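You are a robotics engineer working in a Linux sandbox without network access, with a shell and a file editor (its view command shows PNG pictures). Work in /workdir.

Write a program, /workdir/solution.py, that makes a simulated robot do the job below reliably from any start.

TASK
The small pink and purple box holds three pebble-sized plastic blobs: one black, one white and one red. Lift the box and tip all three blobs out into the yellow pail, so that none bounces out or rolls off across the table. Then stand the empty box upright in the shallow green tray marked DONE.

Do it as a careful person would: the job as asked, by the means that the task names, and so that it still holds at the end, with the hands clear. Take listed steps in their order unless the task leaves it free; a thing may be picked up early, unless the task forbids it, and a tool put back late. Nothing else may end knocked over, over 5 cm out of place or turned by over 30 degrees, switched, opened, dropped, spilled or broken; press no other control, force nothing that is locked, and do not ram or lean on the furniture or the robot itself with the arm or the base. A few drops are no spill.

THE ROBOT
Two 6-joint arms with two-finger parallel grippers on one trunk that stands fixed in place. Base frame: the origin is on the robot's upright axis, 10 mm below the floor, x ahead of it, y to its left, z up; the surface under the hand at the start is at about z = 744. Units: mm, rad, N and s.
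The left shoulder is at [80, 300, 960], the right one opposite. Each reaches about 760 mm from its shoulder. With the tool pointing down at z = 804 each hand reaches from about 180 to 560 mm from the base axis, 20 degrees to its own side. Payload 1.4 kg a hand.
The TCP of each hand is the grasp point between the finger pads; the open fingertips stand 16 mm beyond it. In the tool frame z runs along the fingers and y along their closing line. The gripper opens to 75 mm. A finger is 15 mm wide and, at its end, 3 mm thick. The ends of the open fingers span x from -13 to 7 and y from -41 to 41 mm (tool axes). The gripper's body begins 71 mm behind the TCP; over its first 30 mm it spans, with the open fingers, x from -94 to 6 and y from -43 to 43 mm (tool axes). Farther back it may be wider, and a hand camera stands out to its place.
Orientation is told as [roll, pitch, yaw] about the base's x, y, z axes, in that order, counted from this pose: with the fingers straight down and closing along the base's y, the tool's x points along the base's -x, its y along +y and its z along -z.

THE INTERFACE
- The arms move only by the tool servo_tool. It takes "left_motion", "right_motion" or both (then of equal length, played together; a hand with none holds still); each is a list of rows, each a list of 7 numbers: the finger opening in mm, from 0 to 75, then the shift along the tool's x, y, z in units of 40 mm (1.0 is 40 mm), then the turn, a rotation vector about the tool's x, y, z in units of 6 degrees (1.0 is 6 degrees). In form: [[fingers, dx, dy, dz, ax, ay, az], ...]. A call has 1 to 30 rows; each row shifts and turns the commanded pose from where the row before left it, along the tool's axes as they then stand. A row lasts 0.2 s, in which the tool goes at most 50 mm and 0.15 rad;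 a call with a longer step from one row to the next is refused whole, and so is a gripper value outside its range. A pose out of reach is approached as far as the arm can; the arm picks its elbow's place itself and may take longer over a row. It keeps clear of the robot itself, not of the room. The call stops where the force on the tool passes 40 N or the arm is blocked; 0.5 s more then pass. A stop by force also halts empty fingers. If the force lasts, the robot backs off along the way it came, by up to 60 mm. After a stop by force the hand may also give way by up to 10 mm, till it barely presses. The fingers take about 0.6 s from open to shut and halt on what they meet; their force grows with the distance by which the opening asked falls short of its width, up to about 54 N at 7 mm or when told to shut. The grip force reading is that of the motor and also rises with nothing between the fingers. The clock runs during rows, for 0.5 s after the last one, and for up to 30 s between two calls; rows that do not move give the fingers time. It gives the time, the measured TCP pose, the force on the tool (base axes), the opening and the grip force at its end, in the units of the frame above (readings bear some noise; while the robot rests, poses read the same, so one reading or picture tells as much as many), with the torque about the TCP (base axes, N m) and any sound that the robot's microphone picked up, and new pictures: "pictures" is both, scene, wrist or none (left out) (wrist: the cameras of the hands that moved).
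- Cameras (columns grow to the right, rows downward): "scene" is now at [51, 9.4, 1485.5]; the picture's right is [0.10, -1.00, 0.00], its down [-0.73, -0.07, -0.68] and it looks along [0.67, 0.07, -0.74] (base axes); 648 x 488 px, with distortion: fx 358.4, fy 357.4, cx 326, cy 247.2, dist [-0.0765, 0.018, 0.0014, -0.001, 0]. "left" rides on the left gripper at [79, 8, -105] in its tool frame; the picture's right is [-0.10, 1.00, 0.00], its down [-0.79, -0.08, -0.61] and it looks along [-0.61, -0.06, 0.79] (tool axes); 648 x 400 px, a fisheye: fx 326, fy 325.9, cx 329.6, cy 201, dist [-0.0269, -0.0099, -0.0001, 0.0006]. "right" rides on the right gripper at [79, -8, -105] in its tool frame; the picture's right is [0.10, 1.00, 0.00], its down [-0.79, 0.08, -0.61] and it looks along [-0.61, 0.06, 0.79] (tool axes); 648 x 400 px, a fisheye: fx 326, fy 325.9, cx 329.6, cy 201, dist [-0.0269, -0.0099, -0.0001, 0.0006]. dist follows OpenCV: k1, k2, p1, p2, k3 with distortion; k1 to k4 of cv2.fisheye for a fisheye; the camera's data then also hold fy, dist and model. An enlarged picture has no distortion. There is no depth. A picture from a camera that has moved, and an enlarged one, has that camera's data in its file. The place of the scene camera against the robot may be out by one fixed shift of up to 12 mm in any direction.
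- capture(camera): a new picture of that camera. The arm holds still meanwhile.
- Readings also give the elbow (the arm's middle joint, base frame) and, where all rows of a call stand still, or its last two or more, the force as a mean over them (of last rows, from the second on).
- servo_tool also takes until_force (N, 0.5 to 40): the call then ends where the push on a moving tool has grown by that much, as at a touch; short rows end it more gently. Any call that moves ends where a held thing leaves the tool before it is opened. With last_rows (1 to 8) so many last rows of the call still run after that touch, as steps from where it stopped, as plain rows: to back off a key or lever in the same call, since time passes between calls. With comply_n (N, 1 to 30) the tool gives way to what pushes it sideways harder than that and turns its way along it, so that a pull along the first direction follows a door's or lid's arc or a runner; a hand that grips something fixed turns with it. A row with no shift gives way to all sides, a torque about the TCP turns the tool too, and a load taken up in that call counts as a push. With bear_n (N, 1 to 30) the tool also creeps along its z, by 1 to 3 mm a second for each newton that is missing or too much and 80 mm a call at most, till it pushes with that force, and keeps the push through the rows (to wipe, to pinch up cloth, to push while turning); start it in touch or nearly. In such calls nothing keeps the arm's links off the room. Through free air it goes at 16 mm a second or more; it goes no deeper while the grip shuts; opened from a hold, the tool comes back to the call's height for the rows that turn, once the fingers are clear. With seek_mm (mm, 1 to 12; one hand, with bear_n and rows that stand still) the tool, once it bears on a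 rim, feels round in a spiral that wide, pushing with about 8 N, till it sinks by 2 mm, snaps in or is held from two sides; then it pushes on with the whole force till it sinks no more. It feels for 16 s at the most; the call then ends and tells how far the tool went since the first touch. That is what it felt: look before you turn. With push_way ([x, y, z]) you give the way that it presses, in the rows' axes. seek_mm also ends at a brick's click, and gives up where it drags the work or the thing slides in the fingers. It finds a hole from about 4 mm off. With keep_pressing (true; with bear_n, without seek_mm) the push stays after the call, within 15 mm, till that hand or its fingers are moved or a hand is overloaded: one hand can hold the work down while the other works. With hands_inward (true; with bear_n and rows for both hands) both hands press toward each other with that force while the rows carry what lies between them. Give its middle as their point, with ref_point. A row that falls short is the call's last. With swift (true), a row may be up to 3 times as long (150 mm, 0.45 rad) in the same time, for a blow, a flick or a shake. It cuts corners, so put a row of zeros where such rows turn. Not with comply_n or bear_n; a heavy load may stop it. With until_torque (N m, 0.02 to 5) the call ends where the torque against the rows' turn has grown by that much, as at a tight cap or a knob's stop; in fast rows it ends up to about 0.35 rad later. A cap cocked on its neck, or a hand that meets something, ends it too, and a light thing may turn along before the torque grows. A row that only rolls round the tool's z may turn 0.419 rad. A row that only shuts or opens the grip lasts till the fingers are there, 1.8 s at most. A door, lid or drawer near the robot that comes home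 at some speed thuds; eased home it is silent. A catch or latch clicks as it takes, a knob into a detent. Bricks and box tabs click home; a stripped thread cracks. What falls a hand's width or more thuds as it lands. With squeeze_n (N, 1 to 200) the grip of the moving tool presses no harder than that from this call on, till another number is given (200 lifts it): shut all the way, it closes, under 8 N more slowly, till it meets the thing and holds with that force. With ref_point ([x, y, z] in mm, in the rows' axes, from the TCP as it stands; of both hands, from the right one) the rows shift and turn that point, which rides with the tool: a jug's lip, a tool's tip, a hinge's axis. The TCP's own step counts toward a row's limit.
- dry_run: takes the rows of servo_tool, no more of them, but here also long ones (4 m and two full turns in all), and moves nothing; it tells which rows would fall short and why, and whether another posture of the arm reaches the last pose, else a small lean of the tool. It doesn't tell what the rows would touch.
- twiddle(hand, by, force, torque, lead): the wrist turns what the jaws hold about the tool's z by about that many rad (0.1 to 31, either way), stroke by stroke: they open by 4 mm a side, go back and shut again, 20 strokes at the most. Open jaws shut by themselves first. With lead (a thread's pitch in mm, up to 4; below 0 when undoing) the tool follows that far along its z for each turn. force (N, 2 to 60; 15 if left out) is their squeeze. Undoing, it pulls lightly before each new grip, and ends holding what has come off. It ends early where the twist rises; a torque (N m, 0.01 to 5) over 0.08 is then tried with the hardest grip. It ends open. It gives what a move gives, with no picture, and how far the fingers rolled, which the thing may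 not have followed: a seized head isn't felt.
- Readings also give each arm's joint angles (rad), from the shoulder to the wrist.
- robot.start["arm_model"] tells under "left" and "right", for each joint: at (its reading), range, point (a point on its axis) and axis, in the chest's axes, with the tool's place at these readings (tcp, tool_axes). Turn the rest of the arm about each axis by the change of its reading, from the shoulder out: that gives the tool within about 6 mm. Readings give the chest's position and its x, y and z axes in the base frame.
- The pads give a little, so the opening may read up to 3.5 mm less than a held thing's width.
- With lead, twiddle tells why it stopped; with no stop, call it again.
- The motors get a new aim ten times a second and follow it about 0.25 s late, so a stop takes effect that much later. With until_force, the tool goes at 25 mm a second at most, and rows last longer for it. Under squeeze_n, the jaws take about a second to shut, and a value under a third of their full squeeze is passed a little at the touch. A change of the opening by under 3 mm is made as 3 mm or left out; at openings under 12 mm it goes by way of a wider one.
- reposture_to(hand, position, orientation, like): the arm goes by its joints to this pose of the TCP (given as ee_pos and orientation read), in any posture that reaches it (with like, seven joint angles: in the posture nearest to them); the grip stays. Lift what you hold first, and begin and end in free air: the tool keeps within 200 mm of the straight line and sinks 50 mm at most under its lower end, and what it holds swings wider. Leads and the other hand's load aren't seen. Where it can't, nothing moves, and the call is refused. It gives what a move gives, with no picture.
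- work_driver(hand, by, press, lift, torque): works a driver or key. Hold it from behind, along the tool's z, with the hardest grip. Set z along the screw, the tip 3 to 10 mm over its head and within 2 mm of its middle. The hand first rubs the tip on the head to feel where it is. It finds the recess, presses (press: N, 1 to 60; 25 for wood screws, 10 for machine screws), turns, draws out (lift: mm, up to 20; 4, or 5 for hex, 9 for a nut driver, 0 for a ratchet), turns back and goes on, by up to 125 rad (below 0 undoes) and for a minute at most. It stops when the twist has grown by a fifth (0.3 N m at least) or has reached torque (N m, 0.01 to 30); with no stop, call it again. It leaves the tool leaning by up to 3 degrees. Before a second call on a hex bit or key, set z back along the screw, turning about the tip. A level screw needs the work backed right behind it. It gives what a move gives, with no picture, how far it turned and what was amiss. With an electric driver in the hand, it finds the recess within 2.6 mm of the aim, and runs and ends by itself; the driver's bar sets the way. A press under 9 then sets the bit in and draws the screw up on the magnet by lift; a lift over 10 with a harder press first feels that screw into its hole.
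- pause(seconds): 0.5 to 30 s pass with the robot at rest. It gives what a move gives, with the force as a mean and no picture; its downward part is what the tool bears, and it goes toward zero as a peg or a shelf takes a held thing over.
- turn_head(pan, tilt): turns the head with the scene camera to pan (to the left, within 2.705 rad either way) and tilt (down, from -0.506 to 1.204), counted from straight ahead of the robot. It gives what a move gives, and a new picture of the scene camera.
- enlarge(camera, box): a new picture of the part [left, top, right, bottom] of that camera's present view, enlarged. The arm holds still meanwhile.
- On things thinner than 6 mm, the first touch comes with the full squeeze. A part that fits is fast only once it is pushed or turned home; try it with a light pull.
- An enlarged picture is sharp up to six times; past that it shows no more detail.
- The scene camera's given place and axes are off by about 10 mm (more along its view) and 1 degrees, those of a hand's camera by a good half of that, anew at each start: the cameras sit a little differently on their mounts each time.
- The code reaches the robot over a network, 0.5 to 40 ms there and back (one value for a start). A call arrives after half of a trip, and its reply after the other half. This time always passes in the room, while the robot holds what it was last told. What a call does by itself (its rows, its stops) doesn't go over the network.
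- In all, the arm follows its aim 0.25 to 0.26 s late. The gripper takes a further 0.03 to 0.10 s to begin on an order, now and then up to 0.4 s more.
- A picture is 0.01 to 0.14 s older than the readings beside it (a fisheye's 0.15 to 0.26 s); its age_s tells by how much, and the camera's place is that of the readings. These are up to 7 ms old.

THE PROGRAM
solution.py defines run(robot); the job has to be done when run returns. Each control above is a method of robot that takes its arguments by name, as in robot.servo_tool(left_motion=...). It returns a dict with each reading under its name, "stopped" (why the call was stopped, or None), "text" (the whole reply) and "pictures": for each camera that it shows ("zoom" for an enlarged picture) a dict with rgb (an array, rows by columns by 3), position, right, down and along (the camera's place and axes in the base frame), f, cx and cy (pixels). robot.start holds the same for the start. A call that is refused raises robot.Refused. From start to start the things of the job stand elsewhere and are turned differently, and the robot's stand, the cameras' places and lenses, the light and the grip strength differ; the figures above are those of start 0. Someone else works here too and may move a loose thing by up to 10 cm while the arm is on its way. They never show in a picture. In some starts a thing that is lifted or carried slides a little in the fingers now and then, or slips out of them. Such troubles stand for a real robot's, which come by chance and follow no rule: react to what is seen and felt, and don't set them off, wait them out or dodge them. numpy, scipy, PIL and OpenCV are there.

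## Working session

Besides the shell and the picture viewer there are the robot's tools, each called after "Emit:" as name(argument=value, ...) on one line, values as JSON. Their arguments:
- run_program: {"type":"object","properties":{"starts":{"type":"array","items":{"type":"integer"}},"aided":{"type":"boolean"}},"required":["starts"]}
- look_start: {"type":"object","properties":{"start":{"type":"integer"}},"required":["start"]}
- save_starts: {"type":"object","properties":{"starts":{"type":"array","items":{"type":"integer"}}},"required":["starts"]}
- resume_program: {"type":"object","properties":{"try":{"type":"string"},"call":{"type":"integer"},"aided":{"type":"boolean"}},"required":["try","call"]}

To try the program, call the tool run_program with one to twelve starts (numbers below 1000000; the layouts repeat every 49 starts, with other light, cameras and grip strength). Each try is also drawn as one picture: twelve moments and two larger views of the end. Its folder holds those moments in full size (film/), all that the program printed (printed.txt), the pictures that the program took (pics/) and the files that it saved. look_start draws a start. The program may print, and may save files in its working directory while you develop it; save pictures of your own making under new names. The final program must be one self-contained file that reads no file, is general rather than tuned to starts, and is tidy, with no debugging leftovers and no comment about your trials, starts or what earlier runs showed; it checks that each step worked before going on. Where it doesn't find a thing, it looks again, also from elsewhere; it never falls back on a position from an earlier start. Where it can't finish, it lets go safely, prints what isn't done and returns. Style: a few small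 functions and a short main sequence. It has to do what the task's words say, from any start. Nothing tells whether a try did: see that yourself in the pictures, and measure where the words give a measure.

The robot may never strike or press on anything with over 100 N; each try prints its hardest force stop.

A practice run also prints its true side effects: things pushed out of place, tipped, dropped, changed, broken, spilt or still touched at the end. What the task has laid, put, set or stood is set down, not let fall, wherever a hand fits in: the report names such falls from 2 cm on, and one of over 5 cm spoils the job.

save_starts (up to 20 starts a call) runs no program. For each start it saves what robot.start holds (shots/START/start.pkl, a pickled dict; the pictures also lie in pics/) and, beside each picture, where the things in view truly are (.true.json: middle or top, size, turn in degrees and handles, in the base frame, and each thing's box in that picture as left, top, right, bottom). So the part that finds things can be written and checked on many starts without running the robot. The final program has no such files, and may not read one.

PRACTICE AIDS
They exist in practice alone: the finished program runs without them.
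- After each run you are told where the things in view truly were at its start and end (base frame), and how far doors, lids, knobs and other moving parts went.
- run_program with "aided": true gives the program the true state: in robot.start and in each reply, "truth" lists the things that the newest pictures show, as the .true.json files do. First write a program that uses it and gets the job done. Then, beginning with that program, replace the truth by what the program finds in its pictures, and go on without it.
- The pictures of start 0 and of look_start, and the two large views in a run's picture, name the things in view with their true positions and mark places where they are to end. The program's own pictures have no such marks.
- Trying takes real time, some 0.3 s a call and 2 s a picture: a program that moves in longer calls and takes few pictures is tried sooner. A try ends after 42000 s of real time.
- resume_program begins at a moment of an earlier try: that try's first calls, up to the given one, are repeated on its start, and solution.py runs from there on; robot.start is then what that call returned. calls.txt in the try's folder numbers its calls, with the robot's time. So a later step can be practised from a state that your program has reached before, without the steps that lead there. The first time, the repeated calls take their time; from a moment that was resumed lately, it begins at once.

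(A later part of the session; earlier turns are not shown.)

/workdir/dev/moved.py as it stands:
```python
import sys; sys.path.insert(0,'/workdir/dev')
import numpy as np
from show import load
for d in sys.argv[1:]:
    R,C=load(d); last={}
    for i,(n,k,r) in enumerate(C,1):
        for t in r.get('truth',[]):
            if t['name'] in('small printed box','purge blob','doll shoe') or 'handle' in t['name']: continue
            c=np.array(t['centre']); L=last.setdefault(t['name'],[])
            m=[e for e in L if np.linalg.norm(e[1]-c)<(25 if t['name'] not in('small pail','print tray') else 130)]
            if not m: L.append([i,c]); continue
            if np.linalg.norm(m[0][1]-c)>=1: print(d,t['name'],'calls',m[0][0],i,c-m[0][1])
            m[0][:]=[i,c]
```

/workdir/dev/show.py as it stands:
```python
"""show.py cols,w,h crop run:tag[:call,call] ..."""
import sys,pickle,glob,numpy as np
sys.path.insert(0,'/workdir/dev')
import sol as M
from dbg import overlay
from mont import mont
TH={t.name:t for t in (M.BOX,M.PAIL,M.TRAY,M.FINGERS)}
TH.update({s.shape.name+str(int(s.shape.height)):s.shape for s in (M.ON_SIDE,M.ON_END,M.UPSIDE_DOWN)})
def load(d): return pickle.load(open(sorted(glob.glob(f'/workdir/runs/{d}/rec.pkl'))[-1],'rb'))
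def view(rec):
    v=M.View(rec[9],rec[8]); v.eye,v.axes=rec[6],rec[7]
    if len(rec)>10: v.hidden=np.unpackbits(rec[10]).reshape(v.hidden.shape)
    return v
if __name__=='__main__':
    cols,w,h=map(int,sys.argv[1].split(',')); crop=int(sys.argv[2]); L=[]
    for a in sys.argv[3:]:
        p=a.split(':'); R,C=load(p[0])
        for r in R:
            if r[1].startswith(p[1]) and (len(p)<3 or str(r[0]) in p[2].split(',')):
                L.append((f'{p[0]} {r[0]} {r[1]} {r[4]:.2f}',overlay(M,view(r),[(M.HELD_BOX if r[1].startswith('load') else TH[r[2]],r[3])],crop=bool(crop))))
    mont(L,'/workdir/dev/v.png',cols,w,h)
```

Emit:
run_program(starts=[140,145,197,200,216,219], aided=true)

```text
start 140: the program ran to its end; ended at 187 s after 101 calls; force stops 0; side effects: none; picture: runs/020_start140/film.png
truly, at the start (base frame, mm): small printed box middle [468.0, 285.0, 744.0], turned 4.0 degrees; small pail middle [557.0, 48.0, 775.0], turned 105.0 degrees; purge blob middle [468.0, 285.0, 736.0], turned -86.0 degrees; purge blob middle [491.0, 287.0, 736.0], turned -86.0 degrees; purge blob middle [447.0, 283.0, 736.0], turned -86.0 degrees; print tray middle [504.0, -241.0, 740.0], turned 123.0 degrees; open printer console cover middle [476.0, 425.0, 812.0], turned to -0.0 degrees (shut 0.0, open 150.0); open printer start button middle [500.0, 399.0, 797.0], slid to -0.0 (shut 0.0, open 3.0); open printer stop button middle [500.0, 399.0, 770.0], slid to -0.0 (shut 0.0, open 3.0); doll shoe middle [614.0, 379.0, 761.0], turned -86.0 degrees; green flexi lizard first link middle [651.0, -291.0, 731.0], turned to 0.0 degrees (shut 0.0, open 28.0); green flexi lizard second link middle [650.0, -270.0, 730.0], turned to -0.0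 degrees (shut 0.0, open 28.0); flexi lizard middle [654.0, -319.0, 734.0], turned -86.0 degrees; green flexi lizard third link middle [648.0, -249.0, 730.0], turned to -0.0 degrees (shut 0.0, open 28.0); printed tray middle [643.0, 385.0, 756.0], turned -80.0 degrees; green flexi lizard fourth link middle [647.0, -228.0, 729.0], turned to 0.0 degrees (shut 0.0, open 28.0)
truly, at the end (base frame, mm): small printed box middle [504.0, -235.0, 748.0], turned 122.0 degrees; small pail middle [557.0, 48.0, 775.0], turned 105.0 degrees; print tray middle [504.0, -241.0, 740.0], turned 123.0 degrees; open printer console cover middle [476.0, 425.0, 812.0], turned to -0.0 degrees (shut 0.0, open 150.0); build plate middle [528.0, 644.0, 824.0], turned -82.0 degrees; open printer bed middle [535.0, 645.0, 810.0], slid to -0.0 (shut 0.0, open 160.0); open printer print head middle [628.0, 509.0, 956.0], slid to 148.0 (shut 0.0, open 150.0); doll shoe middle [614.0, 379.0, 761.0], turned -86.0 degrees; printed tray middle [643.0, 385.0, 756.0], turned -80.0 degrees
truly, parts that move: open printer console cover turns from 0 (shut) to 150 (open) degrees: -0 at the start, -0 to -0 on the way, -0 at the end; open printer start button slides from 0 (shut) to 3 (open) mm: -0 at the start, -0 to -0 on the way, -0 at the end; open printer stop button slides from 0 (shut) to 3 (open) mm: -0 at the start, -0 to -0 on the way, -0 at the end; green flexi lizard first link turns from 0 (shut) to 28 (open) degrees: 0 at the start, 0 to 0 on the way, 0 at the end; green flexi lizard second link turns from 0 (shut) to 28 (open) degrees: -0 at the start, -0 to -0 on the way, -0 at the end; green flexi lizard third link turns from 0 (shut) to 28 (open) degrees: -0 at the start, -0 to -0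 on the way, -0 at the end; green flexi lizard fourth link turns from 0 (shut) to 28 (open) degrees: 0 at the start, 0 to 0 on the way, 0 at the end; green flexi lizard fifth link turns from 0 (shut) to 28 (open) degrees: -0 at the start, -0 to -0 on the way, -0 at the end

start 145: the program ran to its end; ended at 196 s after 107 calls; force stops 0; side effects: none; picture: runs/020_start145/film.png
truly, at the start (base frame, mm): small printed box middle [487.0, 294.0, 750.0], turned 1.0 degrees; small pail middle [569.0, 128.0, 782.0], turned 6.0 degrees; purge blob middle [487.0, 293.0, 742.0], turned -89.0 degrees; purge blob middle [510.0, 294.0, 742.0], turned -89.0 degrees; purge blob middle [466.0, 293.0, 742.0], turned -89.0 degrees; print tray middle [550.0, -28.0, 746.0], turned 20.0 degrees; open printer console cover middle [505.0, 433.0, 818.0], turned to -0.0 degrees (shut 0.0, open 150.0); open printer stop button middle [526.0, 405.0, 776.0], slid to -0.0 (shut 0.0, open 3.0); green flexi lizard first link middle [634.0, -293.0, 737.0], turned to 0.0 degrees (shut 0.0, open 28.0); small pail wire handle middle [572.0, 102.0, 788.0], turned to -0.0 degrees (shut 0.0, open 138.0); flexi lizard middle [634.0, -322.0, 740.0], turned -89.0 degrees; green flexi lizard second link middle [633.0, -272.0, 737.0], turned to -0.0 degrees (shut 0.0, open 28.0); doll shoe middle [639.0, 378.0, 767.0], turned -89.0 degrees; green flexi lizard third link middle [633.0, -251.0, 736.0], turned to -0.0 degrees (shut 0.0, open 28.0); green flexi lizard fourth link middle [633.0, -230.0, 736.0], turned to 0.0 degrees (shut 0.0, open 28.0); green flexi lizard fifth link middle [633.0, -209.0, 735.0], turned to -0.0 degrees (shut 0.0, open 28.0)
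truly, at the end (base frame, mm): small printed box middle [557.0, -24.0, 754.0], turned 21.0 degrees; small pail middle [569.0, 128.0, 782.0], turned 6.0 degrees; print tray middle [550.0, -28.0, 746.0], turned 20.0 degrees; open printer console cover middle [505.0, 433.0, 818.0], turned to -0.0 degrees (shut 0.0, open 150.0); open printer start button middle [526.0, 405.0, 803.0], slid to -0.0 (shut 0.0, open 3.0); open printer file dial middle [516.0, 449.0, 789.0], turned to 0.0 degrees (shut 0.0, open 120.0); open printer stop button middle [526.0, 405.0, 776.0], slid to -0.0 (shut 0.0, open 3.0); build plate middle [570.0, 647.0, 830.0], turned -85.0 degrees; open printer print head middle [661.0, 506.0, 962.0], slid to 148.0 (shut 0.0, open 150.0); doll shoe middle [639.0, 378.0, 767.0], turned -89.0 degrees; open printer bed middle [577.0, 648.0, 816.0], slid to -0.0 (shut 0.0, open 160.0); flexi lizard middle [634.0, -322.0, 740.0], turned -89.0 degrees
truly, parts that move: open printer console cover turns from 0 (shut) to 150 (open) degrees: -0 at the start, -0 to -0 on the way, -0 at the end; open printer stop button slides from 0 (shut) to 3 (open) mm: -0 at the start, -0 to -0 on the way, -0 at the end; green flexi lizard first link turns from 0 (shut) to 28 (open) degrees: 0 at the start, 0 to 0 on the way, 0 at the end; small pail wire handle turns from 0 (shut) to 138 (open) degrees: -0 at the start, -0 to -0 on the way, -0 at the end; green flexi lizard second link turns from 0 (shut) to 28 (open) degrees: -0 at the start, -0 to -0 on the way, -0 at the end; green flexi lizard third link turns from 0 (shut) to 28 (open) degrees: -0 at the start, -0 to -0 on the way, -0 at the end; green flexi lizard fourth link turns from 0 (shut) to 28 (open) degrees: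 0 at the start, 0 to 0 on the way, 0 at the end; green flexi lizard fifth link turns from 0 (shut) to 28 (open) degrees: -0 at the start, -0 to -0 on the way, -0 at the end

start 197: the program ran to its end; ended at 216 s after 118 calls; force stops 0; side effects: none; picture: runs/020_start197/film.png
truly, at the start (base frame, mm): small printed box middle [476.0, 208.0, 747.0], turned -5.0 degrees; small pail middle [618.0, 102.0, 778.0], turned 154.0 degrees; purge blob middle [476.0, 207.0, 739.0], turned -95.0 degrees; purge blob middle [499.0, 206.0, 739.0], turned -95.0 degrees; purge blob middle [455.0, 209.0, 739.0], turned -95.0 degrees; print tray middle [500.0, -240.0, 743.0], turned 56.0 degrees; open printer console cover middle [506.0, 344.0, 814.0], turned to -0.0 degrees (shut 0.0, open 150.0); open printer start button middle [525.0, 315.0, 800.0], slid to -0.0 (shut 0.0, open 3.0); open printer file dial middle [518.0, 360.0, 786.0], turned to 0.0 degrees (shut 0.0, open 120.0); open printer stop button middle [525.0, 315.0, 773.0], slid to -0.0 (shut 0.0, open 3.0); green flexi lizard fourth link middle [574.0, -327.0, 732.0], turned to 0.0 degrees (shut 0.0, open 28.0); green flexi lizard fifth link middle [576.0, -306.0, 731.0], turned to -0.0 degrees (shut 0.0, open 28.0); green flexi lizard third link middle [572.0, -348.0, 732.0], turned to -0.0 degrees (shut 0.0, open 28.0); green flexi lizard second link middle [571.0, -368.0, 733.0], turned to -0.0 degrees (shut 0.0, open 28.0); green flexi lizard first link middle [569.0, -389.0, 733.0], turned to 0.0 degrees (shut 0.0, open 28.0); flexi lizard middle [567.0, -418.0, 736.0], turned -95.0 degrees
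truly, at the end (base frame, mm): small printed box middle [495.0, -243.0, 751.0], turned 57.0 degrees; small pail middle [618.0, 102.0, 778.0], turned 154.0 degrees; print tray middle [500.0, -240.0, 743.0], turned 56.0 degrees; open printer console cover middle [506.0, 344.0, 814.0], turned to -0.0 degrees (shut 0.0, open 150.0); open printer stop button middle [525.0, 315.0, 773.0], slid to -0.0 (shut 0.0, open 3.0); flexi lizard middle [567.0, -418.0, 736.0], turned -95.0 degrees; green flexi lizard first link middle [569.0, -389.0, 733.0], turned to 0.0 degrees (shut 0.0, open 28.0); green flexi lizard second link middle [571.0, -368.0, 733.0], turned to -0.0 degrees (shut 0.0, open 28.0); green flexi lizard third link middle [572.0, -348.0, 732.0], turned to -0.0 degrees (shut 0.0, open 28.0); build plate middle [590.0, 553.0, 827.0], turned -91.0 degrees; green flexi lizard fourth link middle [574.0, -327.0, 732.0], turned to 0.0 degrees (shut 0.0, open 28.0); open printer bed middle [597.0, 553.0, 812.0], slid to -0.0 (shut 0.0, open 160.0); green flexi lizard fifth link middle [576.0, -306.0, 731.0], turned to -0.0 degrees (shut 0.0, open 28.0); open printer print head middle [668.0, 404.0, 958.0], slid to 148.0 (shut 0.0, open 150.0); print tray middle [574.0, -572.0, 743.0], turned -95.0 degrees; doll shoe middle [635.0, 278.0, 764.0], turned -95.0 degrees
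truly, parts that move: open printer console cover turns from 0 (shut) to 150 (open) degrees: -0 at the start, -0 to -0 on the way, -0 at the end; open printer start button slides from 0 (shut) to 3 (open) mm: -0 at the start, -0 to -0 on the way, -0 at the end; open printer file dial turns from 0 (shut) to 120 (open) degrees: 0 at the start, 0 to 0 on the way, 0 at the end; open printer stop button slides from 0 (shut) to 3 (open) mm: -0 at the start, -0 to -0 on the way, -0 at the end; green flexi lizard fourth link turns from 0 (shut) to 28 (open) degrees: 0 at the start, 0 to 0 on the way, 0 at the end; green flexi lizard fifth link turns from 0 (shut) to 28 (open) degrees: -0 at the start, -0 to -0 on the way, -0 at the end; green flexi lizard third link turns from 0 (shut) to 28 (open) degrees: -0 at the start, -0 to -0 on the way, -0 at the end; green flexi lizard second link turns from 0 (shut) to 28 (open) degrees: -0 at the start, -0 to -0 on the way, -0 at the end

start 200: the program ran to its end; ended at 183 s after 95 calls; force stops 0; side effects: none; picture: runs/020_start200/film.png
truly, at the start (base frame, mm): small printed box middle [498.0, 320.0, 749.0], turned -1.0 degrees; small pail middle [715.0, 216.0, 780.0], turned 157.0 degrees; purge blob middle [498.0, 319.0, 741.0], turned -91.0 degrees; purge blob middle [521.0, 319.0, 741.0], turned -91.0 degrees; purge blob middle [477.0, 319.0, 741.0], turned -91.0 degrees; print tray middle [506.0, -154.0, 745.0], turned 69.0 degrees; flexi lizard middle [632.0, -299.0, 738.0], turned -91.0 degrees; green flexi lizard first link middle [632.0, -270.0, 735.0], turned to 0.0 degrees (shut 0.0, open 28.0); open printer console cover middle [519.0, 458.0, 817.0], turned to -0.0 degrees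 (shut 0.0, open 150.0); green flexi lizard second link middle [633.0, -249.0, 735.0], turned to -0.0 degrees (shut 0.0, open 28.0); green flexi lizard third link middle [633.0, -228.0, 735.0], turned to -0.0 degrees (shut 0.0, open 28.0); green flexi lizard fourth link middle [633.0, -207.0, 734.0], turned to 0.0 degrees (shut 0.0, open 28.0); green flexi lizard fifth link middle [633.0, -186.0, 734.0], turned to -0.0 degrees (shut 0.0, open 28.0); open printer stop button middle [540.0, 430.0, 775.0], slid to -0.0 (shut 0.0, open 3.0); print tray middle [651.0, -452.0, 745.0], turned -91.0 degrees; build plate middle [588.0, 671.0, 829.0], turned -87.0 degrees
truly, at the end (base frame, mm): small printed box middle [503.0, -154.0, 753.0], turned -113.0 degrees; small pail middle [715.0, 216.0, 780.0], turned 157.0 degrees; print tray middle [506.0, -154.0, 745.0], turned 69.0 degrees; open printer console cover middle [519.0, 458.0, 817.0], turned to -0.0 degrees (shut 0.0, open 150.0); open printer start button middle [540.0, 430.0, 802.0], slid to -0.0 (shut 0.0, open 3.0); open printer stop button middle [540.0, 430.0, 775.0], slid to -0.0 (shut 0.0, open 3.0); doll shoe middle [652.0, 401.0, 766.0], turned -91.0 degrees; flexi lizard middle [632.0, -299.0, 738.0], turned -91.0 degrees; open printer print head middle [677.0, 528.0, 960.0], slid to 148.0 (shut 0.0, open 150.0); print tray middle [651.0, -452.0, 745.0], turned -91.0 degrees
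truly, parts that move: green flexi lizard first link turns from 0 (shut) to 28 (open) degrees: 0 at the start, 0 to 0 on the way, 0 at the end; open printer console cover turns from 0 (shut) to 150 (open) degrees: -0 at the start, -0 to -0 on the way, -0 at the end; green flexi lizard second link turns from 0 (shut) to 28 (open) degrees: -0 at the start, -0 to -0 on the way, -0 at the end; green flexi lizard third link turns from 0 (shut) to 28 (open) degrees: -0 at the start, -0 to -0 on the way, -0 at the end; green flexi lizard fourth link turns from 0 (shut) to 28 (open) degrees: 0 at the start, 0 to 0 on the way, 0 at the end; green flexi lizard fifth link turns from 0 (shut) to 28 (open) degrees: -0 at the start, -0 to -0 on the way, -0 at the end; open printer stop button slides from 0 (shut) to 3 (open) mm: -0 at the start, -0 to -0 on the way, -0 at the end; open printer print head slides from 0 (shut) to 150 (open) mm: 148 at the start, 148 to 148 on the way, 148 at the end

start 216: the program ran to its end; ended at 226 s after 124 calls; force stops 0; side effects: none; picture: runs/020_start216/film.png
truly, at the start (base frame, mm): small printed box middle [523.0, 266.0, 753.0], turned 0.0 degrees; small pail middle [574.0, 45.0, 785.0], turned -98.0 degrees; purge blob middle [523.0, 265.0, 745.0], turned -90.0 degrees; purge blob middle [546.0, 265.0, 745.0], turned -90.0 degrees; purge blob middle [502.0, 265.0, 745.0], turned -90.0 degrees; print tray middle [622.0, -124.0, 749.0], turned -30.0 degrees; open printer console cover middle [541.0, 404.0, 821.0], turned to -0.0 degrees (shut 0.0, open 150.0); open printer stop button middle [563.0, 377.0, 779.0], slid to -0.0 (shut 0.0, open 3.0); green flexi lizard second link middle [666.0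, -301.0, 739.0], turned to -0.0 degrees (shut 0.0, open 28.0); green flexi lizard first link middle [666.0, -322.0, 740.0], turned to 0.0 degrees (shut 0.0, open 28.0); green flexi lizard third link middle [666.0, -280.0, 739.0], turned to -0.0 degrees (shut 0.0, open 28.0); doll shoe middle [675.0, 349.0, 770.0], turned -90.0 degrees; small pail wire handle middle [548.0, 49.0, 791.0], turned to -0.0 degrees (shut 0.0, open 138.0); green flexi lizard fourth link middle [666.0, -259.0, 738.0], turned to 0.0 degrees (shut 0.0, open 28.0); flexi lizard middle [666.0, -351.0, 743.0], turned -90.0 degrees; green flexi lizard fifth link middle [666.0, -238.0, 738.0], turned to -0.0 degrees (shut 0.0, open 28.0)
truly, at the end (base frame, mm): small printed box middle [590.0, -105.0, 757.0], turned -20.0 degrees; small pail middle [574.0, 45.0, 785.0], turned -98.0 degrees; purge blob middle [582.0, 33.0, 747.0], turned -18.0 degrees; print tray middle [622.0, -124.0, 749.0], turned -30.0 degrees; open printer console cover middle [541.0, 404.0, 821.0], turned to -0.0 degrees (shut 0.0, open 150.0); build plate middle [608.0, 619.0, 833.0], turned -86.0 degrees; open printer bed middle [615.0, 619.0, 819.0], slid to -0.0 (shut 0.0, open 160.0)
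truly, parts that move: open printer console cover turns from 0 (shut) to 150 (open) degrees: -0 at the start, -0 to -0 on the way, -0 at the end; open printer stop button slides from 0 (shut) to 3 (open) mm: -0 at the start, -0 to -0 on the way, -0 at the end; green flexi lizard second link turns from 0 (shut) to 28 (open) degrees: -0 at the start, -0 to -0 on the way, -0 at the end; green flexi lizard first link turns from 0 (shut) to 28 (open) degrees: 0 at the start, 0 to 0 on the way, 0 at the end; green flexi lizard third link turns from 0 (shut) to 28 (open) degrees: -0 at the start, -0 to -0 on the way, -0 at the end; small pail wire handle turns from 0 (shut) to 138 (open) degrees: -0 at the start, -0 to -0 on the way, -0 at the end; green flexi lizard fourth link turns from 0 (shut) to 28 (open) degrees: 0 at the start, 0 to 0 on the way, 0 at the end; green flexi lizard fifth link turns from 0 (shut) to 28 (open) degrees: -0 at the start, -0 to -0 on the way, -0 at the end

start 219: the program ran to its end; ended at 210 s after 110 calls; force stops 0; side effects: none; picture: runs/020_start219/film.png
truly, at the start (base frame, mm): small printed box middle [532.0, 260.0, 748.0], turned -6.0 degrees; small pail middle [583.0, 159.0, 779.0], turned 82.0 degrees; purge blob middle [532.0, 259.0, 740.0], turned -96.0 degrees; purge blob middle [555.0, 257.0, 740.0], turned -96.0 degrees; purge blob middle [511.0, 261.0, 740.0], turned -96.0 degrees; print tray middle [573.0, -129.0, 744.0], turned 166.0 degrees; open printer console cover middle [564.0, 396.0, 816.0], turned to -0.0 degrees (shut 0.0, open 150.0); open printer start button middle [583.0, 366.0, 801.0], slid to -0.0 (shut 0.0, open 3.0); open printer stop button middle [583.0, 366.0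, 774.0], slid to -0.0 (shut 0.0, open 3.0); open printer file dial middle [577.0, 411.0, 787.0], turned to 0.0 degrees (shut 0.0, open 120.0); green flexi lizard first link middle [613.0, -339.0, 735.0], turned to 0.0 degrees (shut 0.0, open 28.0); green flexi lizard second link middle [616.0, -318.0, 734.0], turned to -0.0 degrees (shut 0.0, open 28.0); green flexi lizard third link middle [618.0, -297.0, 734.0], turned to -0.0 degrees (shut 0.0, open 28.0); flexi lizard middle [611.0, -368.0, 738.0], turned -96.0 degrees; green flexi lizard fourth link middle [620.0, -277.0, 733.0], turned to 0.0 degrees (shut 0.0, open 28.0); small pail wire handle middle [608.0, 156.0, 785.0], turned to -0.0 degrees (shut 0.0, open 138.0)
truly, at the end (base frame, mm): small printed box middle [572.0, -130.0, 752.0], turned -15.0 degrees; small pail middle [585.0, 156.0, 779.0], turned 82.0 degrees; print tray middle [573.0, -129.0, 744.0], turned 166.0 degrees; open printer console cover middle [564.0, 396.0, 816.0], turned to -0.0 degrees (shut 0.0, open 150.0); open printer stop button middle [583.0, 366.0, 774.0], slid to -0.0 (shut 0.0, open 3.0); flexi lizard middle [611.0, -368.0, 738.0], turned -96.0 degrees; green flexi lizard first link middle [613.0, -339.0, 735.0], turned to 0.0 degrees (shut 0.0, open 28.0); green flexi lizard second link middle [616.0, -318.0, 734.0], turned to -0.0 degrees (shut 0.0, open 28.0); green flexi lizard third link middle [618.0, -297.0, 734.0], turned to -0.0 degrees (shut 0.0, open 28.0); print tray middle [616.0, -522.0, 744.0], turned -96.0 degrees; green flexi lizard fourth link middle [620.0, -277.0, 733.0], turned to 0.0 degrees (shut 0.0, open 28.0)
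truly, parts that move: open printer console cover turns from 0 (shut) to 150 (open) degrees: -0 at the start, -0 to -0 on the way, -0 at the end; open printer start button slides from 0 (shut) to 3 (open) mm: -0 at the start, -0 to -0 on the way, -0 at the end; open printer stop button slides from 0 (shut) to 3 (open) mm: -0 at the start, -0 to -0 on the way, -0 at the end; open printer file dial turns from 0 (shut) to 120 (open) degrees: 0 at the start, 0 to 0 on the way, 0 at the end; green flexi lizard first link turns from 0 (shut) to 28 (open) degrees: 0 at the start, 0 to 0 on the way, 0 at the end; green flexi lizard second link turns from 0 (shut) to 28 (open) degrees: -0 at the start, -0 to -0 on the way, -0 at the end; green flexi lizard third link turns from 0 (shut) to 28 (open) degrees: -0 at the start, -0 to -0 on the way, -0 at the end; green flexi lizard fourth link turns from 0 (shut) to 28 (open) degrees: 0 at the start, 0 to 0 on the way, 0 at the end
```

```bash
cd /workdir/dev && python sum.py 020; python moved.py $(ls ../runs | grep ^020); grep -h -E '\] (tray|final)' ../runs/020*/log.txt | sed 's/tray tray \[[^]]*\]//' | cut -c1-70
```

```text
020_start140: l30/0.4 l30/0.4 l-35/1.0 r20/0.5 | fit box 0.59 pail 0.71 tray 0.96 mount 1.00 0.93 | touch 7.9 -14.4 1. | route 0.9
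   true lip [18 -7 11] [21  1 17] zmin 10 max tilt 119.0 thuds [113.]
020_start145: l30/0.4 l-35/1.0 r30/0.8 | fit box 0.83 pail 0.65 tray 0.68 mount 0.83 0.89 | touch 4.6 4.3 10.7 | route 0.3
   true lip [18 -1 11] [23  2 13] zmin 10 max tilt 119.0 thuds [108.]
    [18] load1 box [425.  184.3 785. ] fit=0.87 d=[ -4.4  -7.5 -13.1] r=[10.7 -7.3 -0. ]
020_start197: l20/0.2 l20/0.2 l-30/0.9 l-30/0.9 r10/0.1 | fit box 0.83 pail 0.67 tray 0.91 mount 0.75 0.90 | touch 2.9 9.5 0.3 2.5 | route 1.2
   true lip [31 -4 15] [37 -1 22] zmin 15 max tilt 125.0 thuds [110.]
    [41] load1 box [440.5  77.7 798.8] fit=0.89 d=[-1.  -1.1 12.6] r=[ 1.4 -0.8  0.3]
020_start200: l20/0.5 l-25/1.1 r10/0.1 | fit box 0.93 pail 0.58 tray 0.83 mount 0.93 1.00 | touch 2.4 2.7 3.6 | route 0.8
   true lip [19 -5 10] [24  2 20] zmin 8 max tilt 121.0 thuds [110.]
020_start216: l30/0.4 l30/0.4 l-30/1.0 r30/2.3 r30/4.5 | fit box 0.77 pail 0.77 tray 0.90 mount 0.86 0.88 | touch -1.2 4.3 -0.2 1.7 | route 1.0
   true lip [16  0  9] [23  3 16] zmin 8 max tilt 113.0 thuds [107. 109.]
    [91] load1 box [464.1  -1.3 779.9] fit=0.92 d=[  1.7   1.  -15.5] r=[ 0.6 -1.7 -0.2]
020_start219: l30/16.8 l-30/0.9 r20/0.4 r30/4.6 | fit box 0.91 pail 0.76 tray 0.97 mount 0.98 0.94 | touch 0.2 2. 4.1 | route 3.3
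   true lip [19  0 10] [22  3 15] zmin 9 max tilt 119.0 thuds [107. 109.]
020_start216 small pail calls 42 43 [-1.  0.  0.]
020_start216 small pail calls 59 60 [1. 0. 0.]
020_start219 small pail calls 9 10 [ 2. -3.  0.]
020_start219 small pail calls 53 54 [-1.  0.  0.]
020_start219 small pail calls 54 55 [1. 0. 0.]
[89]  fit=0.96 d=[38.7 -0.  -0.5] r=[ 1.2 -0.6 -3. ]
[93]  fit=1.00 d=[ 3.2 -1.9 -0.9] r=[-1.9 -1.3  0.9]
[100]  fit=1.00 d=[ 4.1 -4.2  0.4] r=[ 1.3 -2.4  0.3]
[100] final [-5.   3.7 11.7] 0.8802445001299835
[96]  fit=0.68 d=[10.8 -8.2 -7.6] r=[2.4 0.3 2.8]
[99]  fit=0.97 d=[ 2.2 -2.9  6. ] r=[-0.4  1.6 -2.7]
[106]  fit=1.00 d=[-4.6 -0.5  1.2] r=[ 1.1  0.2 -0.6]
[106] final [ 8.4  2.  11.4] 0.12133971000375948
[108]  fit=0.95 d=[ 7.7 -2.4 -6. ] r=[ 0.5  1.8 -1.3]
[110]  fit=1.00 d=[-7.4  2.9  6.4] r=[-0.6  0.4 -0.3]
[117]  fit=0.91 d=[2.1 3.6 0.4] r=[-0.9 -0.5  0.1]
[117] final [-4.9  2.  10.6] 0.40907883146458285
[85]  fit=0.83 d=[-10.9  -0.1  -6.2] r=[-1.5  2.4 -1.4]
[87]  fit=1.00 d=[ 5.2 -4.1  3.2] r=[ 0.9 -0.3  0.9]
[94]  fit=1.00 d=[0.8 1.7 1.2] r=[ 0.5  1.9 -0.2]
[94] final [-2.1  2.4 12.6] 2.0380812430200823
[114]  fit=0.96 d=[ 6.7  0.3 -5.1] r=[-0.2 -0.1  0.8]
[116]  fit=1.00 d=[-7.  -6.8  4.7] r=[-0.1  0.4  0.2]
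[123]  fit=0.90 d=[-0.9  2.1  0.6] r=[-0.1 -0.4  0.3]
[123] final [-36.4   0.5  10.2] 1.1631765258051037
[99]  fit=0.99 d=[  6.2 -12.4  -8.6] r=[ 2.7  1.1 -2. ]
[102]  fit=1.00 d=[1.1 3.5 7.3] r=[ 0.2 -0.2 -0.3]
[109]  fit=0.97 d=[0.5 3.1 0.9] r=[-0.3 -0.1  0.2]
[109] final [ 0.1 -1.3 10.2] 0.3444234899555749
```

```bash
cd /workdir/dev; ls; cat mk.sh; wc -l p1.py p2.py p3.py pd.py; cat p1.py
```

```text
calls.py
common.py
dbg.py
e1.py
e10.py
e11.py
e12.py
e2.py
e3.py
e4.py
e5.py
e6.py
e7.py
e8.py
e9.py
ed.py
empty.py
fall.py
fall2.py
fall3.py
fall4.py
fitpail.py
fric.py
fric2.py
heldscene.py
kin.py
load9.py
loadtest.py
lowfit.py
m0.png
m1.png
m2.png
m3.png
m4.png
m5.png
mk.sh
mont.py
moved.py
offs.py
p1.bak3
p1.py
p1_v2.py
p2.bak3
p2.py
p2_v2.py
p3.bak3
p3.py
p3_v2.py
pd.py
plan2.py
plan3.py
plan4.py
plan5.py
pour.py
reach.py
scene9.py
show.py
slips.py
sol.py
sol_old.py
sum.py
t.py
t2.py
t_resume.py
tmap.py
tray2.py
v.png
v1.png
vis.py
cd /workdir/dev
if [ "$1" = final ]; then cat p1.py p2.py p3.py | grep -v '#D$' > ../solution.py; else cat p1.py p2.py p3.py pd.py $1 > ../solution.py; fi
cat p1.py p2.py p3.py pd.py > sol.py
  377 p1.py
  470 p2.py
  260 p3.py
   33 pd.py
 1140 total
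"""Tip the blobs from the pink box into the yellow pail, then stand the box in the green tray.

Things are found by fitting their outlines to pictures: roughly with the scene camera, exactly with
the camera of the hand that works on them. Pouring and placing each need their own grip, so the box
is stood on a free patch of the table and taken anew wherever the present grip will not do.
Poses are 4 x 4 matrices in mm; the origin of a thing is the middle of its rim.
"""
from collections import namedtuple
from contextlib import suppress
from functools import partial
from itertools import product

import cv2
import numpy as np
from scipy.spatial.transform import Rotation

DEG = np.pi / 180
TABLE = 735.0  # rough height, for looking; each hand measures its own
UP = np.array([0.0, 0.0, 1.0])


# ---------------------------------------------------------------- geometry

def spin(vector):
    """Rotation matrices from rotation vectors."""
    vector = np.asarray(vector, float)
    return Rotation.from_rotvec(vector.reshape(-1, 3)).as_matrix().reshape(vector.shape + (3,))


def about(axis, angle):
    """Rotation matrices about the x (0), y (1) or z (2) axis."""
    i, j = (axis + 1) % 3, (axis + 2) % 3
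    turn = np.zeros(np.shape(angle) + (3, 3))
    turn[..., axis, axis] = 1
    turn[..., i, i] = turn[..., j, j] = np.cos(angle)
    turn[..., j, i] = np.sin(angle)
    turn[..., i, j] = -turn[..., j, i]
    return turn


def frame(place, turn=np.eye(3)):
    pose = np.zeros(np.broadcast_shapes(np.shape(place)[:-1], turn.shape[:-2]) + (4, 4))
    pose[..., :3, :3], pose[..., :3, 3], pose[..., 3, 3] = turn, place, 1
    return pose


def shifted(pose, by):
    return frame(pose[..., :3, 3] + by, pose[..., :3, :3])


def carried(pose, points):
    """Points given in a pose's own axes, in the axes that the pose is given in."""
    return np.asarray(points, float) @ np.swapaxes(pose[..., :3, :3], -1, -2) + pose[..., None, :3, 3]


def unit(vector):
    return vector / (np.linalg.norm(vector, axis=-1, keepdims=True) + 1e-12)


def grid(*axes):
    return np.stack(np.meshgrid(*axes, indexing="ij"), -1).reshape(-1, len(axes))


def apart(a, b):
    """Distance and angle between two poses."""
    return np.linalg.norm(a[:3, 3] - b[:3, 3]), Rotation.from_matrix(a[:3, :3].T @ b[:3, :3]).magnitude()


# ---------------------------------------------------------------- what the things look like

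def rounded_rectangle(length, width, radius, step):
    """Points round the shape, with their outward normals."""
    points, normals = [], []
    for side, signs in enumerate(((1, 1, 0), (-1, 1, 0), (-1, -1, 0), (1, -1, 0))):
        corner = np.multiply(signs, [length / 2 - radius, width / 2 - radius, 0])
        out, along = about(2, side * np.pi / 2).T[:2]
        for back in np.arange((width, length)[side % 2] - 2 * radius - step / 2, 0, -step):
            points.append(corner + radius * out - back * along)
            normals.append(out)
        for normal in about(2, np.pi / 8 * np.arange(0.5, 4)) @ out:
            points.append(corner + radius * normal)
            normals.append(normal)
    return np.array(points), np.array(normals)


BOTH_WAYS = frame([0, 0, 0], about(2, np.array([0, np.pi])))
CIRCLE = about(2, np.arange(0, 360, 6) * DEG)[:, :, 0]
BOX_RIM, BOX_NORMALS = rounded_rectangle(76, 50, 9, 3)
TRAY_RIM, TRAY_NORMALS = rounded_rectangle(200, 100, 9, 6)


def box_outline(eye, glare=False):
    """Points and tangents where the pink rim stands out against what lies behind it. Glare whitens its top."""
    outer = BOX_RIM - 0.6 * UP
    inner = outer - 2.8 * BOX_NORMALS
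    tangents = np.cross(UP, BOX_NORMALS)
    far = ((eye - outer) * BOX_NORMALS).sum(1) < 0
    near = ((eye - inner) * BOX_NORMALS).sum(1) > 0
    points = np.r_[inner[far], outer[near]] if glare else np.r_[outer[far], inner[near]]
    return points, np.r_[tangents[far], -tangents[near]]


def tray_outline(eye):
    far = ((eye - TRAY_RIM) * TRAY_NORMALS).sum(1) < 0
    return TRAY_RIM - np.where(far, 0.5, 29.0)[:, None] * UP, np.cross(UP, TRAY_NORMALS)


# Radius and height along the pail's side: its rim, two ribs and the tapering wall.
PAIL_RINGS = np.array([(48, -0.2), (48, -3), (45.3, -3.1), (44.6, -10.3), (47.6, -10.4), (47.6, -13.2), (44.3, -13.3),
                       (43.7, -19.1), (46.8, -19.2), (46.8, -22), (43.4, -22.1), (35.4, -99.7)])


def pail_outline(eye):
    """The pail's silhouette: those points of its surface whose line of sight just grazes it."""
    heights = np.unique(np.r_[PAIL_RINGS[:, 1], np.arange(-96, -24, 6)])
    radii = np.interp(heights, PAIL_RINGS[::-1, 1], PAIL_RINGS[::-1, 0])
    points = [radius * CIRCLE + height * UP for radius, height in PAIL_RINGS]
    tangents = [np.cross(UP, CIRCLE)] * len(PAIL_RINGS)
    for (r1, z1), (r0, z0) in zip(PAIL_RINGS, PAIL_RINGS[1:]):
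        slope = (r1 - r0) / (z1 - z0)
        graze = (r0 + slope * (eye[2] - z0)) / np.hypot(*eye[:2])
        rise = np.arange(1, z1 - z0, np.clip((z1 - z0) / 15, 1.5, 4))[:, None]
        for side in (1, -1) if abs(graze) < 1 else ():
            edge = about(2, np.arctan2(eye[1], eye[0]) + side * np.arccos(graze))[:, 0]
            points.append(r0 * edge + z0 * UP + rise * (slope * edge + UP))
            tangents.append(np.ones_like(rise) * unit(slope * edge + UP))
    points, tangents = np.vstack(points), np.vstack(tangents)

    def covered(spots):
        along = (heights - eye[2]) / (spots[:, 2:] - eye[2] + 1e-9)
        crossings = eye[:2] + along[..., None] * (spots - eye)[:, None, :2]
        nearest = eye + (spots - eye) * (-(spots - eye)[:, :2] @ eye[:2] / ((spots - eye)[:, :2] ** 2).sum(1))[:, None]
        inside = np.linalg.norm(nearest[:, :2], axis=1) < np.interp(nearest[:, 2], heights, radii, 0, 0)
        return inside | (np.linalg.norm(crossings, axis=-1) < radii).any(1)

    normals = 0.2 * unit(np.cross(points - eye, tangents))
    ahead, behind = covered(points + normals), covered(points - normals)
    return points[ahead != behind], np.where(ahead[:, None], -tangents, tangents)[ahead != behind]


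FINGER_EDGE = np.array([(6, 58.8, -42), (6, 44.7, -7), (6, 40.2, 16.5), (6, 37.5, 16.5), (-5, 37.5, 15.5),
                        (-36, 37.5, -27)])


def finger_outline(eye):
    """The edges of the open fingers as their hand's camera sees them, in tool axes."""
    points, tangents = [], []
    for side in (1, -1):
        edge = FINGER_EDGE * [1, side, 1]
        for a, b in zip(edge, edge[1:]):
            share = np.linspace(0.15, 0.85, max(3, int(np.linalg.norm(b - a) / 3)))[:, None]
            points.append(a + share * (b - a))
            tangents.append(np.ones_like(share) * side * unit(b - a))
    return np.vstack(points), np.vstack(tangents)


def silhouette(body, eye):
    """The outline of a convex body with these corners."""
    across = unit(np.cross(UP, eye))
    seen = (body - eye) @ np.array([across, np.cross(across, unit(eye)), -unit(eye)]).T
    hull = body[cv2.convexHull(np.float32(seen[:, :2] / seen[:, 2:]), clockwise=True, returnPoints=False).ravel()]
    legs = np.roll(hull, -1, axis=0) - hull
    marks = np.r_[0, np.cumsum(np.linalg.norm(legs, axis=1))]
    stops = np.arange(1, marks[-1], 3)
    leg = np.searchsorted(marks, stops) - 1
    return hull[leg] + (stops - marks[leg])[:, None] * unit(legs[leg]), unit(legs[leg])


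Thing = namedtuple("Thing", "name tint least_tint outline height radius yaw_step")
BOX = Thing("box", lambda r, g, b: np.minimum(r - g, 2 * (b - g)), 0.17, box_outline, 38, 42, 12)
HELD_BOX = BOX._replace(tint=lambda r, g, b: r - 1.1 * g)  # its rim catches the pail's yellow light
GLARING_BOX = HELD_BOX._replace(outline=partial(box_outline, glare=True))
PAIL = Thing("pail", lambda r, g, b: np.minimum(r, g) - b - np.abs(r - 1.1 * g), 0.35, pail_outline, 100, 48, 180)
TRAY = Thing("tray", lambda r, g, b: g - np.maximum(r, b), 0.3, tray_outline, 30, 108, 6)
FINGERS = Thing("fingers", lambda r, g, b: 60 * np.log(900 / (r + g + b + 30)), None, finger_outline, 0, 60, 180)


def corners(thing, pose):
    """Points round the thing's rim and foot."""
    rim = {BOX: BOX_RIM, TRAY: TRAY_RIM, PAIL: PAIL.radius * CIRCLE}[thing]
    return carried(pose, np.r_[rim, rim - thing.height * UP])


# How the box rests: the shape that it shows, with y across the faces to grip; the box's pose in that shape's axes;
# its extents along their x and y; and the stance that a quarter turn leads to.
Stance = namedtuple("Stance", "shape box length width next")


def lying(turn, next_stance):
    length, width, height = np.abs(turn @ [76, 50, 38]).round()
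    box = frame(-height / 2 * UP, turn) @ frame(BOX.height / 2 * UP)
    shape = BOX._replace(name="fallen box", tint=lambda r, g, b: np.minimum(b - g + abs(r - g) / 4, 2 * b - r),
                         least_tint=0.15, outline=partial(silhouette, corners(BOX, box)), height=height)
    return Stance(shape, box, length, width, next_stance)


UPRIGHT = Stance(BOX, np.eye(4), 76, 50, None)
ON_END = lying(about(1, -np.pi / 2), UPRIGHT)
ON_SIDE = lying(about(0, np.pi / 2), ON_END)
UPSIDE_DOWN = lying(about(1, np.pi), ON_END)
FALLEN = (ON_END, ON_SIDE, UPSIDE_DOWN)


# ---------------------------------------------------------------- seeing

def sample(image, pixels):
    flat = np.asarray(pixels, np.float32).reshape(-1, pixels.shape[-2], 2)
    values = cv2.remap(image, flat[..., 0], flat[..., 1], cv2.INTER_LINEAR, borderMode=cv2.BORDER_REPLICATE)
    return values.reshape(pixels.shape[:-1] + image.shape[2:])


class View:
    """A picture with its camera. Its colours are balanced so that the table is grey."""

    def __init__(self, picture, white=None, correction=np.eye(4)):
        axes = np.array([picture["right"], picture["down"], picture["along"]], float).T
        pose = correction @ frame(picture["position"], Rotation.from_matrix(axes).as_matrix())
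        self.eye, self.axes = pose[:3, 3], pose[:3, :3]
        self.focal = np.array([picture["f"], picture.get("fy", picture["f"])])
        self.centre = np.array([picture["cx"], picture["cy"]])
        self.fisheye = picture.get("model") == "fisheye"
        self.dist = np.array(picture.get("dist", np.zeros(5)), float)
        rgb = np.asarray(picture["rgb"], np.float32)
        self.size = np.array(rgb.shape[1::-1])
        self.hidden = np.zeros(rgb.shape[:2], np.uint8)
        self.white = self.table_colour(rgb) if white is None else white
        self.rgb = rgb / self.white

    def project(self, points):
        seen = (points - self.eye) @ self.axes
        if self.fisheye:
            angle = np.arctan2(np.linalg.norm(seen[..., :2], axis=-1, keepdims=True), seen[..., 2:])
            flat = unit(seen[..., :2]) * angle * np.polyval([*self.dist[3::-1], 1], np.minimum(angle ** 2, 2))
        else:
            k1, k2, p1, p2, k3 = self.dist
            flat = seen[..., :2] / np.maximum(seen[..., 2:], 1)
            r2 = np.minimum((flat ** 2).sum(-1, keepdims=True), 2)
            flat = flat * (np.polyval([k3, k2, k1, 1], r2) + 2 * flat @ [[p2], [p1]]) + r2 * [p2, p1]
        return flat * self.focal + self.centre

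    def shows(self, pixels):
        return ((pixels > 2) & (pixels < self.size - 3)).all(-1) & (sample(self.hidden, pixels) == 0)

    def cover(self, points, margin):
        """The pixels that a convex body with these corners takes up, and a margin round them."""
        covered = np.zeros(self.size[::-1], np.uint8)
        hull = cv2.convexHull(np.int32(np.rint(self.project(points))))
        return cv2.polylines(cv2.fillConvexPoly(covered, hull, 1), [hull], True, 1, 2 * margin)

    def table_colour(self, rgb):
        pixels = self.project(grid(np.arange(370, 700, 8), np.arange(-400, 300, 8), [TABLE]))
        colours = sample(rgb, pixels[self.shows(pixels)]) + 1
        colours = colours[colours.max(1) <= max(245, np.percentile(colours.max(1), 30))]
        colours = colours[colours.sum(1) >= np.percentile(colours.sum(1), 40)]
        return np.median(colours / colours.mean(1, keepdims=True), 0)

    def tint(self, thing):
        """How strongly each pixel shows the thing's colour."""
        return np.maximum(thing.tint(*cv2.split(cv2.GaussianBlur(self.rgb, (0, 0), 0.8))), 0)

    def mask(self, thing):
        """From 0 to 1: whether each pixel has the thing's colour, however bright it is."""
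        if thing.least_tint is None:
            return self.tint(thing) / 30
        return np.clip(self.tint(thing) / (self.rgb.mean(2) + 20) / thing.least_tint - 0.5, 0, 1)

    def outline(self, thing, pose):
        return thing.outline(pose[:3, :3].T @ (self.eye - pose[:3, 3]))

    def scale(self, pose):
        """Pixels per mm at that place."""
        return self.focal[0] / np.linalg.norm(self.eye - pose[:3, 3])

    def search(self, thing, guess, spans, step=4, turns=(0,), axis=2):
        """The pose near the guess with most of the outline on the colour's edge.

        Tries slides of up to `spans` mm along the thing's axes and `turns` (degrees) about one of them.
        """
        mask = cv2.GaussianBlur(self.mask(thing), (0, 0), 0.4 * step * self.scale(guess))
        slides = grid(*(step * np.arange(-(span // step), span // step + 1) for span in spans)) @ guess[:3, :3].T
        nearness = 1 - 0.1 * np.linalg.norm(slides, axis=1) / max(spans)
        best = (-1, guess)
        for turn in turns:
            pose = guess @ frame([0, 0, 0], about(axis, turn * DEG))
            points, tangents = self.outline(thing, pose)
            points, tangents = carried(pose, points[::2]), tangents[::2] @ pose[:3, :3].T
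            out = 0.7 * step * unit(np.cross(points - self.eye, tangents))
            inside, outside = (self.project(slides[:, None] + points + way * out) for way in (-1, 1))
            contrast = np.clip(sample(mask, inside) - sample(mask, outside), 0, 0.6) * self.shows(outside)
            scores = contrast.mean(1) * nearness
            if scores.max() > best[0]:
                best = (scores.max(), shifted(pose, slides[scores.argmax()]))
        return best[1]

    def edges(self, tint, pixels, tangents, reach, width):
        """Across each piece of outline, the place where the colour ends most sharply, and if it does."""
        normals = tangents[:, ::-1] * [-1, 1]
        across = np.arange(-reach, reach, 0.25)
        lines = pixels[:, None] + across[:, None] * normals[:, None]
        profile = np.mean([sample(tint, lines + side * width * tangents[:, None]) for side in (-1, 0, 1)], 0)
        fall = -cv2.GaussianBlur(np.gradient(profile, 0.25, axis=1), (17, 1), 3)
        at, sharpness = fall.argmax(1), fall.max(1)
        found = (sharpness > max(0.5, 0.2 * np.percentile(sharpness, 85))) & (at > 0) & (at < len(across) - 1)
        return pixels + across[at, None] * normals, normals, found & self.shows(pixels)

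    def refine(self, thing, guess, doubt, reaches=(6, 4, 2, 2)):
        """Fit the outline to the edges. `doubt` is the guess's spread along and about its axes.

        Gives the pose and the share of the outline in the picture that lies on an edge.
        """
        tint, prior, change = self.tint(thing), np.array(doubt, float) ** -2, np.zeros(6)

        def posed(by):
            return guess @ frame(by[:3], spin(by[3:]))

        def misses(by):
            return ((self.project(carried(posed(by), points)) - edges) * normals).sum(1)

        for reach in reaches:
            pose = posed(change)
            points, tangents = self.outline(thing, pose)
            pixels, scale = self.project(carried(pose, points)), self.scale(pose)
            if self.shows(pixels).sum() < 12:
                return guess, 0.0
            tangents = unit(self.project(carried(pose, points + 0.1 * tangents)) - pixels)
            window = max(reach * scale, 3)
            edges, normals, found = self.edges(tint, pixels, tangents, window, scale)
            for tolerance in np.maximum(window / 1.5 ** np.arange(1, 7), max(1, 0.4 * scale)):
                miss = misses(change)
                slopes = np.array([(misses(change + d) - miss) / d.sum() for d in np.diag([0.1] * 3 + [1e-3] * 3)])
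                weights = found / (1 + (miss / tolerance) ** 2) ** 2 / (0.75 * reach) ** 2
                change -= np.linalg.solve(slopes * weights @ slopes.T + np.diag(prior),
                                          slopes @ (weights * miss) + prior * change)
        good = found & (np.abs(misses(change)) < max(1, 0.7 * scale))
        return posed(change), good.sum() / max(self.shows(pixels).sum(), 25)

    def find(self, thing, table, tilt):
        """The best pose and fit of the thing standing anywhere on the table, which may seem tilted by so many rad."""
        xs, ys = np.arange(240, 860, 4), np.arange(-520, 540, 4)
        places = grid(xs, ys, [table + 0.6 * thing.height])
        pixels = self.project(places).reshape(len(xs), len(ys), 2)
        coloured = np.uint8((sample(self.mask(thing), pixels) > 0.5) & self.shows(pixels))
        coloured = cv2.morphologyEx(coloured, cv2.MORPH_CLOSE, np.ones((3, 3)))
        labels = cv2.connectedComponents(coloured)[1].ravel()
        areas = np.bincount(labels)[1:] * 4 ** 2
        fits = [(None, 0.0)]
        for label in np.argsort(-areas)[:3]:
            if areas[label] > 0.2 * thing.radius ** 2:
                patch = places[labels == label + 1]
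                guess = frame((patch.min(0) + patch.max(0)) / 2 + 0.4 * thing.height * UP)
                span = 33 + 0.2 * thing.radius
                guess = self.search(thing, guess, (span, span, 0), 5, range(-90, 90, thing.yaw_step))
                for farther in (0, 35, -35):
                    near = self.search(thing, shifted(guess, farther * unit(guess[:3, 3] - self.eye)), (12, 12, 0), 3)
                    fits.append(self.refine(thing, near, (30, 30, 20, tilt, tilt, 0.3)))
        return max(fits, key=lambda fit: fit[1])

    def fade(self, box):
        """How much redder the walls of a box with this pose look by its rim than by its foot."""
        facing = ((carried(np.linalg.inv(box), [self.eye]) - BOX_RIM) * BOX_NORMALS).sum(1)
        wall = BOX_RIM[facing >= np.percentile(facing, 70)]
        colours = [sample(self.rgb, self.project(carried(box, wall - down * UP))) + 5 for down in (7, 31)]
        rim, foot = (np.median(np.log(rgb[:, 0] / rgb[:, 2])) for rgb in colours)
        return rim - foot

    def find_fallen(self, table, tilt):
        """The stance whose shape best fits something of the box's colours, with its pose and fit."""
        return max(((stance, *self.find(stance.shape, table, tilt)) for stance in FALLEN), key=lambda fit: fit[2])

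    def shows_blobs(self, box):
        """Whether anything lies at the low end of the tilted box. Its bare floor shows only soft, straight edges."""
        xs, ys = np.arange(-28, 10, 0.5), np.arange(-16, 16.1, 0.5)
        pixels = self.project(carried(box, grid(xs, ys, [-34]))).reshape(len(xs), len(ys), 2)
        light = np.log(sample(self.rgb, pixels).mean(2) + 15)
        detail = cv2.GaussianBlur(light, (0, 0), 1.5) - cv2.GaussianBlur(light, (0, 0), 3)
        log("rough", round(500 * cv2.cornerMinEigenVal(detail, 25)[10:-10, 10:-10].max() ** 0.5, 1))  #D
        return cv2.cornerMinEigenVal(detail, 25)[10:-10, 10:-10].max() > 7e-4
```

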